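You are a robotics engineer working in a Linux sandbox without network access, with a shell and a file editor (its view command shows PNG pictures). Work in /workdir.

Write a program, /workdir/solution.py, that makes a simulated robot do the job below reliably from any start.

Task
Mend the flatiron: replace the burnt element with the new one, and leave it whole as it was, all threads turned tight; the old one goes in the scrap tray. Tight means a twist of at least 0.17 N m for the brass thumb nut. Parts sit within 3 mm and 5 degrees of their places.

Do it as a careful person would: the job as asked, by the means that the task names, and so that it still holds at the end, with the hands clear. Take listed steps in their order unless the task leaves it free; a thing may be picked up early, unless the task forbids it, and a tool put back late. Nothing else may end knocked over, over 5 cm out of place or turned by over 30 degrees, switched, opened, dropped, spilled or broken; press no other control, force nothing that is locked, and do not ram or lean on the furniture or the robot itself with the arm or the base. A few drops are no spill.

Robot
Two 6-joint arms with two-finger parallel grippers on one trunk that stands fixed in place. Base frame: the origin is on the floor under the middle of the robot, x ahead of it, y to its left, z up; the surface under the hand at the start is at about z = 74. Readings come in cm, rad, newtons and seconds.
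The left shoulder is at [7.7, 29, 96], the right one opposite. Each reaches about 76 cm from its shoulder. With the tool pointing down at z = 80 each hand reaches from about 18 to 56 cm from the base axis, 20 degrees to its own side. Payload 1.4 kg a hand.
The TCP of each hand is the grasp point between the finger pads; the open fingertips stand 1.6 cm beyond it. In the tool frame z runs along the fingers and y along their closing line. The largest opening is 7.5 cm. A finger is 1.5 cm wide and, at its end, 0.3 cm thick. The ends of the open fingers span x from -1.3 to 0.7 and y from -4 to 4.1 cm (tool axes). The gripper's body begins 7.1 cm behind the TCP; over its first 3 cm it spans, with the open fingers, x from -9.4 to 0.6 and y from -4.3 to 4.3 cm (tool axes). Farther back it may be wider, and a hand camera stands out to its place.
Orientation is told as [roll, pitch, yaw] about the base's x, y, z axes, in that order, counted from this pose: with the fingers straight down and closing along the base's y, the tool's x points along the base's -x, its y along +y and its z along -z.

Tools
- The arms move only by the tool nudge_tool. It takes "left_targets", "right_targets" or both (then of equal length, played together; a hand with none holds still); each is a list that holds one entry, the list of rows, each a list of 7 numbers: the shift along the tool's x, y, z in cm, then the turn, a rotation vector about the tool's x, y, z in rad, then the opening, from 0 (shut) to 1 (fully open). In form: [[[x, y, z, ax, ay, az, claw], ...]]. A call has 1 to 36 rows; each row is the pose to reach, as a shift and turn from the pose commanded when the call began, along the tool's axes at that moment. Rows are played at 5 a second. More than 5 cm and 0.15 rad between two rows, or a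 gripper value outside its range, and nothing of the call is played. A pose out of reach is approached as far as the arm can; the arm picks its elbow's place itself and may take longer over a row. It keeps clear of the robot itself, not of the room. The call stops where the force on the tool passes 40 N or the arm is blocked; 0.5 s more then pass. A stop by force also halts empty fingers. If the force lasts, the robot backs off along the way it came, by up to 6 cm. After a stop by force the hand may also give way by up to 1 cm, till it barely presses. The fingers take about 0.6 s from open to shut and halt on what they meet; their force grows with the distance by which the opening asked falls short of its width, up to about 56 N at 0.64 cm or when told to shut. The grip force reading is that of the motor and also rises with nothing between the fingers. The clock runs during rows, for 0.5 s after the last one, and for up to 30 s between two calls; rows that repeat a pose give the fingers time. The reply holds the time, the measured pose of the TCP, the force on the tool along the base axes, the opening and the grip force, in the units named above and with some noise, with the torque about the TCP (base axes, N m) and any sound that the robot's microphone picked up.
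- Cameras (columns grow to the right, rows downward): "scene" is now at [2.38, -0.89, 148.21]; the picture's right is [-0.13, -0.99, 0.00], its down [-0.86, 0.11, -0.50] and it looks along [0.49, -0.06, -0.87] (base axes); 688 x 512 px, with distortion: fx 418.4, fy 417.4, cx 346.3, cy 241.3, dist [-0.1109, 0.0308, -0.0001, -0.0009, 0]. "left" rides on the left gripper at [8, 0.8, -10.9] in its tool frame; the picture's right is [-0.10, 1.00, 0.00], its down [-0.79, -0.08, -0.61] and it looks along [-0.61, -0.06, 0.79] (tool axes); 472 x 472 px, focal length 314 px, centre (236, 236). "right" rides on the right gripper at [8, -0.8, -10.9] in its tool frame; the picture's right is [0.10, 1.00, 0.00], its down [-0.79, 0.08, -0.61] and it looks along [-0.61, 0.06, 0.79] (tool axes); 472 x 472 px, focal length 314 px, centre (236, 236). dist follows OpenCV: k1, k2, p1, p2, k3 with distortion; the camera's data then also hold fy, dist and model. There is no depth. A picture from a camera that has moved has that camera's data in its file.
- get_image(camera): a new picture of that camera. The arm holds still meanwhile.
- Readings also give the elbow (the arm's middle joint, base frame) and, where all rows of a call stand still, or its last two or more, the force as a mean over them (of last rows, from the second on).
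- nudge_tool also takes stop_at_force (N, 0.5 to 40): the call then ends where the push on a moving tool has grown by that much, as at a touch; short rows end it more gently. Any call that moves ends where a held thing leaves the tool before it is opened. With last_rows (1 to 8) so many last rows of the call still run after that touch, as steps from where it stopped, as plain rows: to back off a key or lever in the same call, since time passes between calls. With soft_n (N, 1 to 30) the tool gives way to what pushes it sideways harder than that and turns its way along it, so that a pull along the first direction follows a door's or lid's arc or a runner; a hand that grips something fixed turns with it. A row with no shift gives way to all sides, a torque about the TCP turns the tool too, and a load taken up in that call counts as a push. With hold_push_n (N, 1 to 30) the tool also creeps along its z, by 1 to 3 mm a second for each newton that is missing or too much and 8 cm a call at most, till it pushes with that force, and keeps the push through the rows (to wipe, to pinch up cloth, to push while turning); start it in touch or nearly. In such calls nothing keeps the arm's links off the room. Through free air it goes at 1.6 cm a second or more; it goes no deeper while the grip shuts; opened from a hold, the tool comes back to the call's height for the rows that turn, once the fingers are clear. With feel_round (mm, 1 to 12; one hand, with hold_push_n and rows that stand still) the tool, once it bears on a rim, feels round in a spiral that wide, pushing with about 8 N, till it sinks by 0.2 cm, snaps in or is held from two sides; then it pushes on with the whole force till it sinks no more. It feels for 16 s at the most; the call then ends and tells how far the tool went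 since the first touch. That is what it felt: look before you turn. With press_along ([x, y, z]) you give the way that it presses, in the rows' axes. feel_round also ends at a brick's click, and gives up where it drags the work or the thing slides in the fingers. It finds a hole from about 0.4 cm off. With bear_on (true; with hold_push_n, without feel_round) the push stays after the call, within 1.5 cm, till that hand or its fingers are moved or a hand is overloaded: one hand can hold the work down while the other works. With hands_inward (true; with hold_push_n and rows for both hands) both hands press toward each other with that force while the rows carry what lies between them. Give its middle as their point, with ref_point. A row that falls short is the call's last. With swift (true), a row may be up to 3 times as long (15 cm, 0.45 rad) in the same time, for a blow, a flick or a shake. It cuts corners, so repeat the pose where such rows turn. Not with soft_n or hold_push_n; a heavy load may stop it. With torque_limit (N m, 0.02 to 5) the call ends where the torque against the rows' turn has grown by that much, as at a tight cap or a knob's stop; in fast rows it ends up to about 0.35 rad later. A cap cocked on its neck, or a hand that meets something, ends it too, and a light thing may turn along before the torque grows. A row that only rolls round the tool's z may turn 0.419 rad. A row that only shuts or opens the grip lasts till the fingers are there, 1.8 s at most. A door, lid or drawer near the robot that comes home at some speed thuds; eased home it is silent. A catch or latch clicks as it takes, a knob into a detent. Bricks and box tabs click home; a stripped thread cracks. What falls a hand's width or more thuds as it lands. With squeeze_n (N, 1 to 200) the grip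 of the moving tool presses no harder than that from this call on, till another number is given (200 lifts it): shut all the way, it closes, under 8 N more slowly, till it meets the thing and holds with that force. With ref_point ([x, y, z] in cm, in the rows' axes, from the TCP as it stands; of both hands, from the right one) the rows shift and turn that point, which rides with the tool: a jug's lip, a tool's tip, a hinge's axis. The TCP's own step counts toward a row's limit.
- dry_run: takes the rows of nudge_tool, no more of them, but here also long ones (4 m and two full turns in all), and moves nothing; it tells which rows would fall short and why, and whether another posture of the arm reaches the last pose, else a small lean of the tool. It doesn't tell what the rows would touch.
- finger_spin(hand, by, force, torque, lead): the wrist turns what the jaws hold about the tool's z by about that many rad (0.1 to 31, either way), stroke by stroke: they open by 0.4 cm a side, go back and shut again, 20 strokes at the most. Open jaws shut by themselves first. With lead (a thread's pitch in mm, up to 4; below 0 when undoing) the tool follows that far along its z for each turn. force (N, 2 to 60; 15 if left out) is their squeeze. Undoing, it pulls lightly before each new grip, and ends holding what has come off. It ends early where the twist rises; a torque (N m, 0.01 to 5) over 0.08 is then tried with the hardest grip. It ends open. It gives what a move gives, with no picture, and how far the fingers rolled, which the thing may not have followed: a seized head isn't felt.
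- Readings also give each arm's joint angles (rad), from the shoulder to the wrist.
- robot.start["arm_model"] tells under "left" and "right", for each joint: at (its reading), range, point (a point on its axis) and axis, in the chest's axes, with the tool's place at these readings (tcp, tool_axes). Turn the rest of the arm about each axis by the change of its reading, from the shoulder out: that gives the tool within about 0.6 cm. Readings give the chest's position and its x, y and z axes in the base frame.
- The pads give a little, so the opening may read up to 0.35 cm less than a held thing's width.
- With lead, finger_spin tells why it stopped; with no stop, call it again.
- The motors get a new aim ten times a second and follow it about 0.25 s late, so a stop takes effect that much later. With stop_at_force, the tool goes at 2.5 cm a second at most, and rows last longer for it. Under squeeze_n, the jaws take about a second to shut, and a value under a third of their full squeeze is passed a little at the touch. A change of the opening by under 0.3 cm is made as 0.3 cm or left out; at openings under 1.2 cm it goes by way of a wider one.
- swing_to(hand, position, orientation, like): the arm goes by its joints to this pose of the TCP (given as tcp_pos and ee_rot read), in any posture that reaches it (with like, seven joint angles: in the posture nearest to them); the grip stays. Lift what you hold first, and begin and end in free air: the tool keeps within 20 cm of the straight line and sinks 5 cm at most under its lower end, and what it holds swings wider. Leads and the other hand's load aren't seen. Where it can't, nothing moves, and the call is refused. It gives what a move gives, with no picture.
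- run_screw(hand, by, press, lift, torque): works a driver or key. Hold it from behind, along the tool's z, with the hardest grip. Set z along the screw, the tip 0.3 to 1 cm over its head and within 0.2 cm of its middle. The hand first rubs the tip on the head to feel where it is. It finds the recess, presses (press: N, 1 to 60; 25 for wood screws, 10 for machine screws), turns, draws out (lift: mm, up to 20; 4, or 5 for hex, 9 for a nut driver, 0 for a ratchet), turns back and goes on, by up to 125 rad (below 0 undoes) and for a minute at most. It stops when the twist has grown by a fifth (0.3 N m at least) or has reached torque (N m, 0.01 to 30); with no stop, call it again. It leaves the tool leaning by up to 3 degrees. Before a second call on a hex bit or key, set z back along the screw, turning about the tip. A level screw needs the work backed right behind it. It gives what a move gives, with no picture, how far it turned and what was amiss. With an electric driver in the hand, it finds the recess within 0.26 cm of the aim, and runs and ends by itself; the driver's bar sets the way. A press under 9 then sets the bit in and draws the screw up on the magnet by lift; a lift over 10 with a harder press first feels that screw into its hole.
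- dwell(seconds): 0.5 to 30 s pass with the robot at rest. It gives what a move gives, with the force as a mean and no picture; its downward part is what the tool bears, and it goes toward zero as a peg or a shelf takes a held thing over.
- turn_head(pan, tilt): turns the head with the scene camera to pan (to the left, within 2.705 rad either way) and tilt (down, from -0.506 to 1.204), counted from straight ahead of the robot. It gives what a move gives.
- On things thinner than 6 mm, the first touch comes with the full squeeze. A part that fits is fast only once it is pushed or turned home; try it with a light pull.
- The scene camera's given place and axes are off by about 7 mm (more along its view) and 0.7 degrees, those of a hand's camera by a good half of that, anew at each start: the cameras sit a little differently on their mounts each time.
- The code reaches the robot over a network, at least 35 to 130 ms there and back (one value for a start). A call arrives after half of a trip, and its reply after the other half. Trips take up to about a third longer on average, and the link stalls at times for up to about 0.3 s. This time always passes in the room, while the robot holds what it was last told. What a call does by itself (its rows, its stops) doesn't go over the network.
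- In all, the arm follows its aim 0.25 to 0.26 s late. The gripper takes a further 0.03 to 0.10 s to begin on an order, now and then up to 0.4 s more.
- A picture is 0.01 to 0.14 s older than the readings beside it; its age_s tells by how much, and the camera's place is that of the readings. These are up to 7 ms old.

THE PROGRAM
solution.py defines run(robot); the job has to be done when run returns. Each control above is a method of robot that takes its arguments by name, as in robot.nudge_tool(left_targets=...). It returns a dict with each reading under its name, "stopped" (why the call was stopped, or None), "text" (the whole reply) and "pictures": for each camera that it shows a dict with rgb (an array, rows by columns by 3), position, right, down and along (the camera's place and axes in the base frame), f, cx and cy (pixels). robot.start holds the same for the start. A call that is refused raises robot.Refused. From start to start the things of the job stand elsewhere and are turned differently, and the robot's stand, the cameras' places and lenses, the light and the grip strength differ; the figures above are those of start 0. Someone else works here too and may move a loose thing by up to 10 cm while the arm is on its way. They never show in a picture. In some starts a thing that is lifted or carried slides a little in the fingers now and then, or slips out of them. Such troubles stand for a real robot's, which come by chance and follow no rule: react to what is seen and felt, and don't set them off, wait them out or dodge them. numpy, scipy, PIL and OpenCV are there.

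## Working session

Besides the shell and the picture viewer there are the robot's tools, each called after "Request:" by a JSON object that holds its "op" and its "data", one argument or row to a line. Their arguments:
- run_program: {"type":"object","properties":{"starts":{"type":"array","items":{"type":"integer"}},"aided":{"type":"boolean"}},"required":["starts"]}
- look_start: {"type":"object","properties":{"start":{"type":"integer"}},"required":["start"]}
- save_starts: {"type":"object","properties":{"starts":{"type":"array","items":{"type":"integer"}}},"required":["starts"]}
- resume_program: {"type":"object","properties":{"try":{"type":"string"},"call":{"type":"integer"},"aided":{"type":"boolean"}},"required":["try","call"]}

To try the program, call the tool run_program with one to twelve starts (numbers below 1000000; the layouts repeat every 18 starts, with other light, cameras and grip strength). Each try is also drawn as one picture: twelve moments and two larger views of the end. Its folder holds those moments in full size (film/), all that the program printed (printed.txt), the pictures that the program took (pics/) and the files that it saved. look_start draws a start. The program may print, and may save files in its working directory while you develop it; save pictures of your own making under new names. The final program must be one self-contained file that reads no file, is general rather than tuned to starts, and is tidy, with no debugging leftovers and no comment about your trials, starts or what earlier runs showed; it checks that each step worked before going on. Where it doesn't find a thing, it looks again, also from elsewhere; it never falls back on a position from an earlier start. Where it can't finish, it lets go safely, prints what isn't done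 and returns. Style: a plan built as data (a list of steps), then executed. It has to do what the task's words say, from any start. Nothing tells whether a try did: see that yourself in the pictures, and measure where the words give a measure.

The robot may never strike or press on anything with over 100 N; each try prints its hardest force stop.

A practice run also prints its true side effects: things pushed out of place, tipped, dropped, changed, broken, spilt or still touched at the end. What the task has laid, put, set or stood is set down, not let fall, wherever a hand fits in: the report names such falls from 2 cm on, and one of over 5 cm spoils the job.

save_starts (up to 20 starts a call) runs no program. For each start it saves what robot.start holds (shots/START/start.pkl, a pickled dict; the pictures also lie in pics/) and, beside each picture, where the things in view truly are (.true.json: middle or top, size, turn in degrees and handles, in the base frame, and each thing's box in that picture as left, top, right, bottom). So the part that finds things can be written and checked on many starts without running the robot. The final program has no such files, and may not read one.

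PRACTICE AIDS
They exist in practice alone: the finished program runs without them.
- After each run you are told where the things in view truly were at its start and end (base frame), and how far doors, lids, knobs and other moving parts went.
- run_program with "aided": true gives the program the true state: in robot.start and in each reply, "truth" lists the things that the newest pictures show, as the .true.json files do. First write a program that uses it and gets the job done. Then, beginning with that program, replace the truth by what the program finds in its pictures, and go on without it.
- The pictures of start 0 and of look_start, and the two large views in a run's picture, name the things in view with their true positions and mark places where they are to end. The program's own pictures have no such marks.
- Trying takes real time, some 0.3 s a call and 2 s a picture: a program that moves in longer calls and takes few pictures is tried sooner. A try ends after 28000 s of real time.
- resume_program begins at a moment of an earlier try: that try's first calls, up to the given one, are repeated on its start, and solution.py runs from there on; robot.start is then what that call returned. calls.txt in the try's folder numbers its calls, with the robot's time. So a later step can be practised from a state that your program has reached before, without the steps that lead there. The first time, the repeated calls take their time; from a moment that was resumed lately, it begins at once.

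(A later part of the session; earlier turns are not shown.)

```bash
cd /workdir; ls; ls dev dev/src; wc -l dev/src/*.py solution.py
```

```text
dev
pics
runs
shots
solution.py
start0
view
dev:
ab.sh
aimerr.py
ba2.py
ba3.py
build.sh
c1.py
cal3_004_start0.pkl
cal3_004_start2.pkl
cal_004_start0.pkl
cal_004_start2.pkl
dbg.py
dense.py
depths.py
dims.pkl
dims.py
dims2.py
e1.py
e10.py
e11.py
e12.py
e13.py
e2.py
e3.py
e4.py
e5.py
e6.py
e7.py
e8.py
e9.py
ed.py
fingers.pkl
fingers.py
fingers2.py
fitk.py
kp.py
lay.py
ld.py
lg.sh
lib0.py
lib1.py
lows.py
m_016_start18.pkl
m_016_start19.pkl
m_016_start21.pkl
m_016_start29.pkl
m_016_start31.pkl
m_016_start33.pkl
mk.py
mock.sh
mont.py
moved.py
obs_004_start0.pkl
obs_004_start2.pkl
ortho.py
pics_016_start18.pkl
pics_016_start19.pkl
pics_016_start21.pkl
pics_016_start29.pkl
pics_016_start31.pkl
pics_016_start33.pkl
rel.py
sfm.py
sfm_004_start0.pkl
sfm_004_start2.pkl
short.sh
slips.py
sol.py
src
src_019
src_020
src_021
src_022
src_023
t1.py
t2.py
t20.py
t21.py
t22.py
t23.py
t24.py
t25.py
t26.py
t27.py
t28.py
t29.py
t3.py
t30.py
t31.py
t32.py
t4.py
t5.py
t6.py
t7.py
t8.py
taps.py
tight.py
truth_table.py
views.pkl
vis.py
x_016_start18.pkl
x_016_start19.pkl
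x_016_start21.pkl
x_016_start29.pkl
x_016_start31.pkl
x_016_start33.pkl
x_perch.py
x_tumble.py

dev/src:
00_head.py
10_geometry.py
20_shapes.py
25_parts.py
30_vision.py
40_arm.py
45_calibration.py
50_bench.py
60_looking.py
70_handling.py
80_plan.py
    20 dev/src/00_head.py
    87 dev/src/10_geometry.py
   106 dev/src/20_shapes.py
   111 dev/src/25_parts.py
   155 dev/src/30_vision.py
   208 dev/src/40_arm.py
    79 dev/src/45_calibration.py
   258 dev/src/50_bench.py
   255 dev/src/60_looking.py
   307 dev/src/70_handling.py
   206 dev/src/80_plan.py
  1927 solution.py
  3719 total
```

```bash
cd /workdir; ls runs | tail -15; grep -n "askew" solution.py | head; cat dev/x_perch.py
```

```text
021_start62
021_start67
021_start68
021_start69
021_start71
022_start76
022_start77
022_start78
022_start81
022_start82
022_start83
022_start84
022_start85
022_start88
022_start89
1926:PLAN[17:17]=[("set the knob askew",perch)]

def perch(bench):
    arm=bench.right; n='knob'
    if not getattr(D,'perched',0):
        D.perched=1; r=np.random.default_rng(int(abs(bench.robot.start['left_tcp_pos'][0]*100))); a=r.uniform(0,6.3); d=r.uniform(.3,.7); log('PERCH',d,a)
        take(bench,arm,n,HOLDS[n][0]); seat=hover_over_seat(bench,arm)
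        arm.glide(seat@flat(d*np.cos(a),d*np.sin(a),ENTRY[n]+.25)@inverse(arm.grasp)); arm.set_fingers(5.6)
    recover(bench); log('PERCHED',n in bench.carrier,pp(bench.pose_of(n))); tlog(n,'soleplate')
PLAN[17:17]=[("set the knob askew",perch)]
TITLES=[s[0] for s in PLAN]+["let go safely"]
```

Request:
{"op": "run_program", "data": {
  "starts": [90,91,92,93,95,97,98,104,105,107],
  "aided": true
}}

```text
start 90: the program ran to its end; ended at 1157 s after 918 calls; force stops 0; side effects: none; picture: runs/023_start90/film.png
truly, at the start (base frame, cm): soleplate middle [40.8, -5.1, 80.9], turned -92.0 degrees; new element middle [43.9, -39.2, 76.6], turned -91.0 degrees; chrome cover middle [40.8, -5.1, 78.0], turned -92.0 degrees; red heat knob middle [40.8, -4.1, 80.9], turned -92.0 degrees; black iron handle middle [40.8, -3.9, 82.9], turned -92.0 degrees; brass thumb nut middle [40.9, 0.6, 86.3], turned -92.0 degrees; brass thumb nut middle [40.7, -8.8, 86.3], turned -92.0 degrees; iron repair board middle [34.2, -8.8, 74.8], turned -91.0 degrees; scrap tray middle [43.5, 20.1, 76.3], turned -91.0 degrees; iron leaflet middle [59.9, -9.1, 87.3], turned -91.0 degrees
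truly, at the end (base frame, cm): soleplate middle [40.6, -4.9, 80.9], turned -92.0 degrees; chrome cover middle [40.7, -5.0, 78.0], turned -92.0 degrees; red heat knob middle [40.6, -3.8, 80.9], turned -91.0 degrees; black iron handle middle [40.7, -3.8, 82.9], turned -92.0 degrees; brass thumb nut middle [40.8, 0.7, 86.3], turned -38.0 degrees; brass thumb nut middle [40.5, -8.7, 86.3], turned -16.0 degrees; burnt element middle [43.4, 20.0, 76.2], turned -90.0 degrees; scrap top [43.5, 20.1, 75.3], turned -91.0 degrees; scrap tray middle [43.5, 20.1, 76.3], turned -91.0 degrees; iron repair board middle [34.2, -8.8, 74.8], turned -91.0 degrees
The iron is mended.

start 91: the program ran to its end; ended at 594 s after 469 calls; force stops 0; side effects: di nut1 on the floor; picture: runs/023_start91/film.png
truly, at the start (base frame, cm): soleplate middle [35.2, -12.1, 80.9], turned -50.0 degrees; new element middle [51.2, -46.2, 76.6], turned -87.0 degrees; chrome cover middle [35.2, -12.1, 78.0], turned -50.0 degrees; red heat knob middle [34.6, -11.4, 80.9], turned -50.0 degrees; black iron handle middle [34.4, -11.2, 82.9], turned -50.0 degrees; brass thumb nut middle [31.5, -7.8, 86.3], turned -50.0 degrees; brass thumb nut middle [37.6, -14.9, 86.3], turned -50.0 degrees; scrap top [46.9, 12.9, 75.3], turned -87.0 degrees; iron repair board middle [39.5, -16.5, 74.8], turned -87.0 degrees; scrap tray middle [46.9, 12.9, 76.3], turned -87.0 degrees; iron leaflet middle [65.2, -15.1, 87.3], turned -87.0 degrees
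truly, at the end (base frame, cm): soleplate middle [30.1, -28.8, 80.9], turned -101.0 degrees; new element middle [51.2, -46.2, 76.6], turned -87.0 degrees; chrome cover middle [30.1, -28.8, 78.0], turned -101.0 degrees; red heat knob middle [30.3, -27.9, 80.9], turned -101.0 degrees; black iron handle middle [30.3, -27.7, 82.9], turned -101.0 degrees; brass thumb nut middle [31.2, -23.3, 86.3], turned -101.0 degrees; brass thumb nut middle [-71.2, -42.9, 0.8], turned -173.0 degrees; scrap top [46.9, 12.9, 75.3], turned -87.0 degrees; iron repair board middle [39.5, -16.5, 74.8], turned -87.0 degrees; scrap tray middle [46.9, 12.9, 76.3], turned -87.0 degrees
Couldn't undo the front nut: the right arm was stopped: stopped in row 2 (right hand): the held thing left the tool; the commanded pose is now the measured one.
Couldn't undo the front nut: the front nut is not to be seen.
Couldn't undo the front nut: the front nut is not to be seen.
Couldn't undo the front nut: the front nut is not to be seen.
Couldn't undo the front nut: the front nut is not to be seen.
Couldn't undo the front nut: the front nut is not to be seen.
Couldn't undo the front nut: the front nut is not to be seen.
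Couldn't undo the front nut: the front nut is not to be seen.
Not done: undo the front nut; undo the rear nut; take off the handle; take off the knob; take off the cover; take off the plate; take off the burnt element; put on the new element; free the plate; put on the plate; put on the cover; set the knob askew; put on the knob; put on the handle; tighten the front nut; tighten the rear nut; scrap the burnt element; put the iron back; inspect the iron; draw the hands back.

start 92: the program ran to its end; ended at 1264 s after 951 calls; force stops 0; side effects: none; picture: runs/023_start92/film.png
truly, at the start (base frame, cm): soleplate middle [38.6, -1.7, 80.9], turned -89.0 degrees; new element middle [44.7, -38.4, 76.6], turned -89.0 degrees; chrome cover middle [38.6, -1.7, 78.0], turned -89.0 degrees; red heat knob middle [38.5, -0.8, 80.9], turned -89.0 degrees; black iron handle middle [38.5, -0.5, 82.9], turned -89.0 degrees; brass thumb nut middle [38.5, 3.9, 86.3], turned -89.0 degrees; brass thumb nut middle [38.6, -5.5, 86.3], turned -89.0 degrees; scrap top [42.3, 20.9, 75.3], turned -89.0 degrees; iron repair board middle [34.0, -8.3, 74.8], turned -89.0 degrees; scrap tray middle [42.3, 20.9, 76.3], turned -89.0 degrees; iron leaflet middle [59.7, -7.7, 87.3], turned -89.0 degrees
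truly, at the end (base frame, cm): soleplate middle [38.4, -1.7, 80.9], turned -89.0 degrees; chrome cover middle [38.4, -1.6, 78.0], turned -89.0 degrees; red heat knob middle [38.3, -0.7, 80.9], turned -89.0 degrees; black iron handle middle [38.4, -0.5, 82.9], turned -89.0 degrees; brass thumb nut middle [38.3, 4.0, 86.3], turned -96.0 degrees; brass thumb nut middle [38.4, -5.4, 86.3], turned -76.0 degrees; burnt element middle [42.2, 20.8, 76.2], turned -89.0 degrees; scrap top [42.3, 20.9, 75.3], turned -89.0 degrees; scrap tray middle [42.3, 20.9, 76.3], turned -89.0 degrees; iron repair board middle [34.0, -8.3, 74.8], turned -89.0 degrees
Couldn't put on the new element: the new element has slipped.
Couldn't put on the new element: the right arm was stopped: stopped in row 1 (right hand): the held thing left the tool; the commanded pose is now the measured one.
Couldn't set the knob askew: the iron isn't where it was.
The iron is mended.

start 93: the program ran to its end; ended at 1250 s after 1001 calls; force stops 0; side effects: none; picture: runs/023_start93/film.png
truly, at the start (base frame, cm): soleplate middle [41.1, -1.8, 80.9], turned -86.0 degrees; new element middle [55.9, -37.3, 76.6], turned -87.0 degrees; chrome cover middle [41.1, -1.8, 78.0], turned -86.0 degrees; red heat knob middle [41.0, -0.8, 80.9], turned -86.0 degrees; black iron handle middle [41.0, -0.6, 82.9], turned -86.0 degrees; brass thumb nut middle [40.7, 3.8, 86.3], turned -86.0 degrees; brass thumb nut middle [41.3, -5.5, 86.3], turned -86.0 degrees; scrap top [51.9, 21.9, 75.3], turned -87.0 degrees; iron repair board middle [44.3, -7.5, 74.8], turned -87.0 degrees; scrap tray middle [51.9, 21.9, 76.3], turned -87.0 degrees
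truly, at the end (base frame, cm): soleplate middle [41.0, -1.5, 80.9], turned -87.0 degrees; chrome cover middle [40.9, -1.5, 78.0], turned -87.0 degrees; red heat knob middle [40.9, -0.5, 80.9], turned -86.0 degrees; black iron handle middle [40.9, -0.3, 82.9], turned -87.0 degrees; brass thumb nut middle [40.7, 4.1, 86.3], turned -71.0 degrees; brass thumb nut middle [41.2, -5.3, 86.3], turned -57.0 degrees; burnt element middle [52.5, 21.9, 76.2], turned -88.0 degrees; scrap top [51.9, 21.9, 75.3], turned -87.0 degrees; scrap tray middle [51.9, 21.9, 76.3], turned -87.0 degrees
Couldn't scrap the burnt element: the burnt element doesn't come to rest in its place.
The iron is mended.

start 95: the program ran to its end; ended at 1057 s after 896 calls; force stops 0; side effects: none; picture: runs/023_start95/film.png
truly, at the start (base frame, cm): soleplate middle [42.3, -11.0, 80.9], turned -93.0 degrees; new element middle [57.0, -47.4, 76.6], turned -93.0 degrees; chrome cover middle [42.3, -11.0, 78.0], turned -93.0 degrees; red heat knob middle [42.4, -10.1, 80.9], turned -93.0 degrees; black iron handle middle [42.4, -9.8, 82.9], turned -93.0 degrees; brass thumb nut middle [42.6, -5.4, 86.3], turned -93.0 degrees; brass thumb nut middle [42.1, -14.8, 86.3], turned -93.0 degrees; scrap top [59.0, 11.9, 75.3], turned -93.0 degrees; iron repair board middle [48.5, -16.7, 74.8], turned -93.0 degrees; scrap tray middle [59.0, 11.9, 76.3], turned -93.0 degrees
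truly, at the end (base frame, cm): soleplate middle [35.8, -25.2, 80.9], turned -119.0 degrees; thermostat middle [36.2, -24.5, 78.9], turned -119.0 degrees; chrome cover middle [35.8, -25.3, 78.0], turned -119.0 degrees; red heat knob middle [35.9, -22.9, 81.4], turned -120.0 degrees; black iron handle middle [39.4, -8.8, 77.5], turned -46.0 degrees; brass thumb nut middle [45.1, -28.7, 75.7], turned -6.0 degrees; brass thumb nut middle [49.3, -35.1, 75.7], turned -104.0 degrees; burnt element middle [42.2, -44.5, 75.8], turned -52.0 degrees; scrap top [59.0, 11.9, 75.3], turned -93.0 degrees; iron repair board middle [48.5, -16.7, 74.8], turned -93.0 degrees
Couldn't set the knob askew: the knob is not to be seen.
Couldn't set the knob askew: the knob is not to be seen.
Couldn't set the knob askew: the knob is not to be seen.
Couldn't set the knob askew: the knob is not to be seen.
Couldn't set the knob askew: the knob is not to be seen.
Couldn't set the knob askew: the knob is not to be seen.
Couldn't set the knob askew: the knob is not to be seen.
Couldn't set the knob askew: the knob is not to be seen.
Not done: set the knob askew; put on the knob; put on the handle; tighten the front nut; tighten the rear nut; scrap the burnt element; put the iron back; inspect the iron; draw the hands back.

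start 97: the program ran to its end; ended at 1350 s after 1024 calls; force stops 0; side effects: none; picture: runs/023_start97/film.png
truly, at the start (base frame, cm): soleplate middle [49.0, -13.0, 80.9], turned -84.0 degrees; new element middle [58.4, -47.9, 76.6], turned -90.0 degrees; chrome cover middle [49.0, -13.0, 78.0], turned -84.0 degrees; red heat knob middle [49.0, -12.1, 80.9], turned -84.0 degrees; black iron handle middle [48.9, -11.9, 82.9], turned -84.0 degrees; brass thumb nut middle [48.5, -7.5, 86.3], turned -84.0 degrees; brass thumb nut middle [49.4, -16.8, 86.3], turned -84.0 degrees; scrap top [57.2, 11.4, 75.3], turned -90.0 degrees; iron repair board middle [48.3, -17.6, 74.8], turned -90.0 degrees; scrap tray middle [57.2, 11.4, 76.3], turned -90.0 degrees
truly, at the end (base frame, cm): soleplate middle [49.2, -13.1, 80.9], turned -84.0 degrees; chrome cover middle [49.2, -13.1, 78.0], turned -84.0 degrees; red heat knob middle [49.3, -12.0, 80.9], turned -85.0 degrees; black iron handle middle [49.1, -11.9, 82.9], turned -84.0 degrees; brass thumb nut middle [48.7, -7.5, 86.3], turned -103.0 degrees; brass thumb nut middle [49.6, -16.9, 86.3], turned -70.0 degrees; burnt element middle [57.6, 11.2, 76.2], turned -90.0 degrees; scrap top [57.2, 11.4, 75.3], turned -90.0 degrees; iron repair board middle [48.3, -17.6, 74.8], turned -90.0 degrees
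The iron is mended.

start 98: the program ran to its end; ended at 863 s after 675 calls; force stops 1, the hardest at 40 N; side effects: none; picture: runs/023_start98/film.png
truly, at the start (base frame, cm): soleplate middle [45.9, 2.4, 80.9], turned -98.0 degrees; new element middle [47.0, -32.7, 76.6], turned -94.0 degrees; chrome cover middle [45.9, 2.4, 78.0], turned -98.0 degrees; red heat knob middle [46.1, 3.4, 80.9], turned -98.0 degrees; black iron handle middle [46.1, 3.6, 82.9], turned -98.0 degrees; brass thumb nut middle [46.7, 8.0, 86.3], turned -98.0 degrees; brass thumb nut middle [45.4, -1.3, 86.3], turned -98.0 degrees; scrap top [50.6, 26.5, 75.3], turned -94.0 degrees; iron repair board middle [39.3, -1.8, 74.8], turned -94.0 degrees; scrap tray middle [50.6, 26.5, 76.3], turned -94.0 degrees; iron leaflet middle [65.0, -3.7, 87.3], turned -94.0 degrees
truly, at the end (base frame, cm): soleplate middle [26.7, -26.5, 80.9], turned -107.0 degrees; new element middle [26.7, -26.4, 76.6], turned -107.0 degrees; chrome cover middle [26.6, -26.5, 78.0], turned -107.0 degrees; red heat knob middle [33.8, -28.2, 75.5], turned -90.0 degrees; black iron handle middle [29.8, -35.4, 77.5], turned -159.0 degrees; brass thumb nut middle [28.2, -10.6, 75.7], turned -38.0 degrees; brass thumb nut middle [27.0, 2.0, 75.7], turned -96.0 degrees; burnt element middle [38.3, -8.0, 75.8], turned -66.0 degrees; scrap top [50.6, 26.5, 75.3], turned -94.0 degrees; scrap tray middle [50.6, 26.5, 76.3], turned -94.0 degrees
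Couldn't put on the knob: the right hand is held up.
Couldn't put on the knob: the right hand is held up.
Couldn't put on the knob: the right hand is held up.
Couldn't put on the knob: the right hand is held up.
Couldn't put on the knob: the right hand is held up.
Couldn't put on the knob: the right hand is held up.
Couldn't put on the knob: the right hand is held up.
Couldn't put on the knob: the right arm was stopped: stopped in row 4 (right hand): the force on the tool passed its limit at 40 N (the readings are from after the stop); the commanded pose is now the measured one.
Not done: put on the knob; put on the handle; tighten the front nut; tighten the rear nut; scrap the burnt element; put the iron back; inspect the iron; draw the hands back.

start 104: the program ran to its end; ended at 857 s after 626 calls; force stops 0; side effects: none; picture: runs/023_start104/film.png
truly, at the start (base frame, cm): soleplate middle [42.7, -3.7, 80.9], turned -140.0 degrees; new element middle [26.8, -38.0, 76.6], turned -138.0 degrees; chrome cover middle [42.7, -3.7, 78.0], turned -140.0 degrees; red heat knob middle [43.4, -3.1, 80.9], turned -140.0 degrees; black iron handle middle [43.6, -2.9, 82.9], turned -140.0 degrees; brass thumb nut middle [47.0, 0.0, 86.3], turned -140.0 degrees; brass thumb nut middle [39.8, -6.1, 86.3], turned -140.0 degrees; scrap top [70.3, 2.2, 75.3], turned -138.0 degrees; iron repair board middle [42.7, -10.4, 74.8], turned -138.0 degrees; iron leaflet middle [59.8, -29.5, 87.3], turned -138.0 degrees
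truly, at the end (base frame, cm): soleplate middle [24.4, -23.1, 80.9], turned -104.0 degrees; new element middle [24.4, -23.1, 76.6], turned -104.0 degrees; chrome cover middle [24.4, -23.2, 78.0], turned -104.0 degrees; red heat knob middle [31.8, -25.1, 76.9], turned -114.0 degrees; black iron handle middle [36.2, -18.0, 77.5], turned -98.0 degrees; brass thumb nut middle [32.9, -7.5, 75.7], turned -65.0 degrees; brass thumb nut middle [47.7, -4.5, 75.7], turned -118.0 degrees; burnt element middle [40.6, 2.2, 75.8], turned -160.0 degrees; scrap top [70.3, 2.2, 75.3], turned -138.0 degrees; iron leaflet middle [59.8, -29.5, 87.3], turned -138.0 degrees; iron repair board middle [42.7, -10.4, 74.8], turned -138.0 degrees
Couldn't set the knob askew: the knob is not to be seen.
Couldn't put on the knob: no hand can move the knob.
Couldn't put on the knob: no hand can move the knob.
Couldn't put on the knob: no hand can move the knob.
Couldn't put on the knob: no hand can move the knob.
Couldn't put on the knob: no hand can move the knob.
Couldn't put on the knob: no hand can move the knob.
Couldn't put on the knob: no hand can move the knob.
Couldn't put on the knob: no hand can move the knob.
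Not done: put on the knob; put on the handle; tighten the front nut; tighten the rear nut; scrap the burnt element; put the iron back; inspect the iron; draw the hands back.

start 105: the program ran to its end; ended at 1316 s after 1004 calls; force stops 0; side effects: none; picture: runs/023_start105/film.png
truly, at the start (base frame, cm): soleplate middle [46.3, -3.3, 80.9], turned -102.0 degrees; new element middle [50.0, -39.1, 76.6], turned -95.0 degrees; chrome cover middle [46.3, -3.3, 78.0], turned -102.0 degrees; red heat knob middle [46.5, -2.4, 80.9], turned -102.0 degrees; black iron handle middle [46.6, -2.2, 82.9], turned -102.0 degrees; brass thumb nut middle [47.5, 2.2, 86.3], turned -102.0 degrees; brass thumb nut middle [45.6, -7.0, 86.3], turned -102.0 degrees; scrap top [54.1, 20.1, 75.3], turned -95.0 degrees; iron repair board middle [42.6, -8.0, 74.8], turned -95.0 degrees; scrap tray middle [54.1, 20.1, 76.3], turned -95.0 degrees
truly, at the end (base frame, cm): soleplate middle [46.4, -3.0, 80.9], turned -101.0 degrees; chrome cover middle [46.5, -3.0, 78.0], turned -101.0 degrees; red heat knob middle [46.7, -1.9, 80.9], turned -101.0 degrees; black iron handle middle [46.7, -1.9, 82.9], turned -101.0 degrees; brass thumb nut middle [47.5, 2.5, 86.3], turned -72.0 degrees; brass thumb nut middle [45.7, -6.7, 86.3], turned -58.0 degrees; burnt element middle [54.2, 19.9, 76.2], turned -95.0 degrees; scrap top [54.1, 20.1, 75.3], turned -95.0 degrees; scrap tray middle [54.1, 20.1, 76.3], turned -95.0 degrees; iron repair board middle [42.6, -8.0, 74.8], turned -95.0 degrees
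The iron is mended.

start 107: the program ran to its end; ended at 1058 s after 882 calls; force stops 0; side effects: none; picture: runs/023_start107/film.png
truly, at the start (base frame, cm): soleplate middle [48.0, -12.1, 80.9], turned -81.0 degrees; new element middle [61.1, -47.6, 76.6], turned -91.0 degrees; chrome cover middle [48.0, -12.1, 78.0], turned -81.0 degrees; red heat knob middle [47.9, -11.2, 80.9], turned -81.0 degrees; black iron handle middle [47.8, -11.0, 82.9], turned -81.0 degrees; brass thumb nut middle [47.2, -6.6, 86.3], turned -81.0 degrees; brass thumb nut middle [48.6, -15.9, 86.3], turned -81.0 degrees; scrap top [61.4, 11.7, 75.3], turned -91.0 degrees; iron repair board middle [51.8, -17.1, 74.8], turned -91.0 degrees; scrap tray middle [61.4, 11.7, 76.3], turned -91.0 degrees
truly, at the end (base frame, cm): soleplate middle [38.5, -27.7, 80.9], turned -115.0 degrees; thermostat middle [38.9, -26.8, 78.9], turned -115.0 degrees; chrome cover middle [38.5, -27.8, 78.0], turned -115.0 degrees; red heat knob middle [36.0, -25.2, 80.5], turned -116.0 degrees; black iron handle middle [50.8, -27.9, 77.5], turned -112.0 degrees; brass thumb nut middle [40.3, -39.4, 75.7], turned -24.0 degrees; brass thumb nut middle [56.6, -32.6, 75.7], turned -155.0 degrees; burnt element middle [45.0, -7.9, 75.8], turned -148.0 degrees; scrap top [61.4, 11.7, 75.3], turned -91.0 degrees; iron repair board middle [51.8, -17.1, 74.8], turned -91.0 degrees
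Couldn't set the knob askew: the knob is not to be seen.
Couldn't set the knob askew: the knob is not to be seen.
Couldn't set the knob askew: the knob is not to be seen.
Couldn't set the knob askew: the knob is not to be seen.
Couldn't set the knob askew: the knob is not to be seen.
Couldn't set the knob askew: the knob is not to be seen.
Couldn't set the knob askew: the knob is not to be seen.
Couldn't set the knob askew: the knob is not to be seen.
Not done: set the knob askew; put on the knob; put on the handle; tighten the front nut; tighten the rear nut; scrap the burnt element; put the iron back; inspect the iron; draw the hands back.
```

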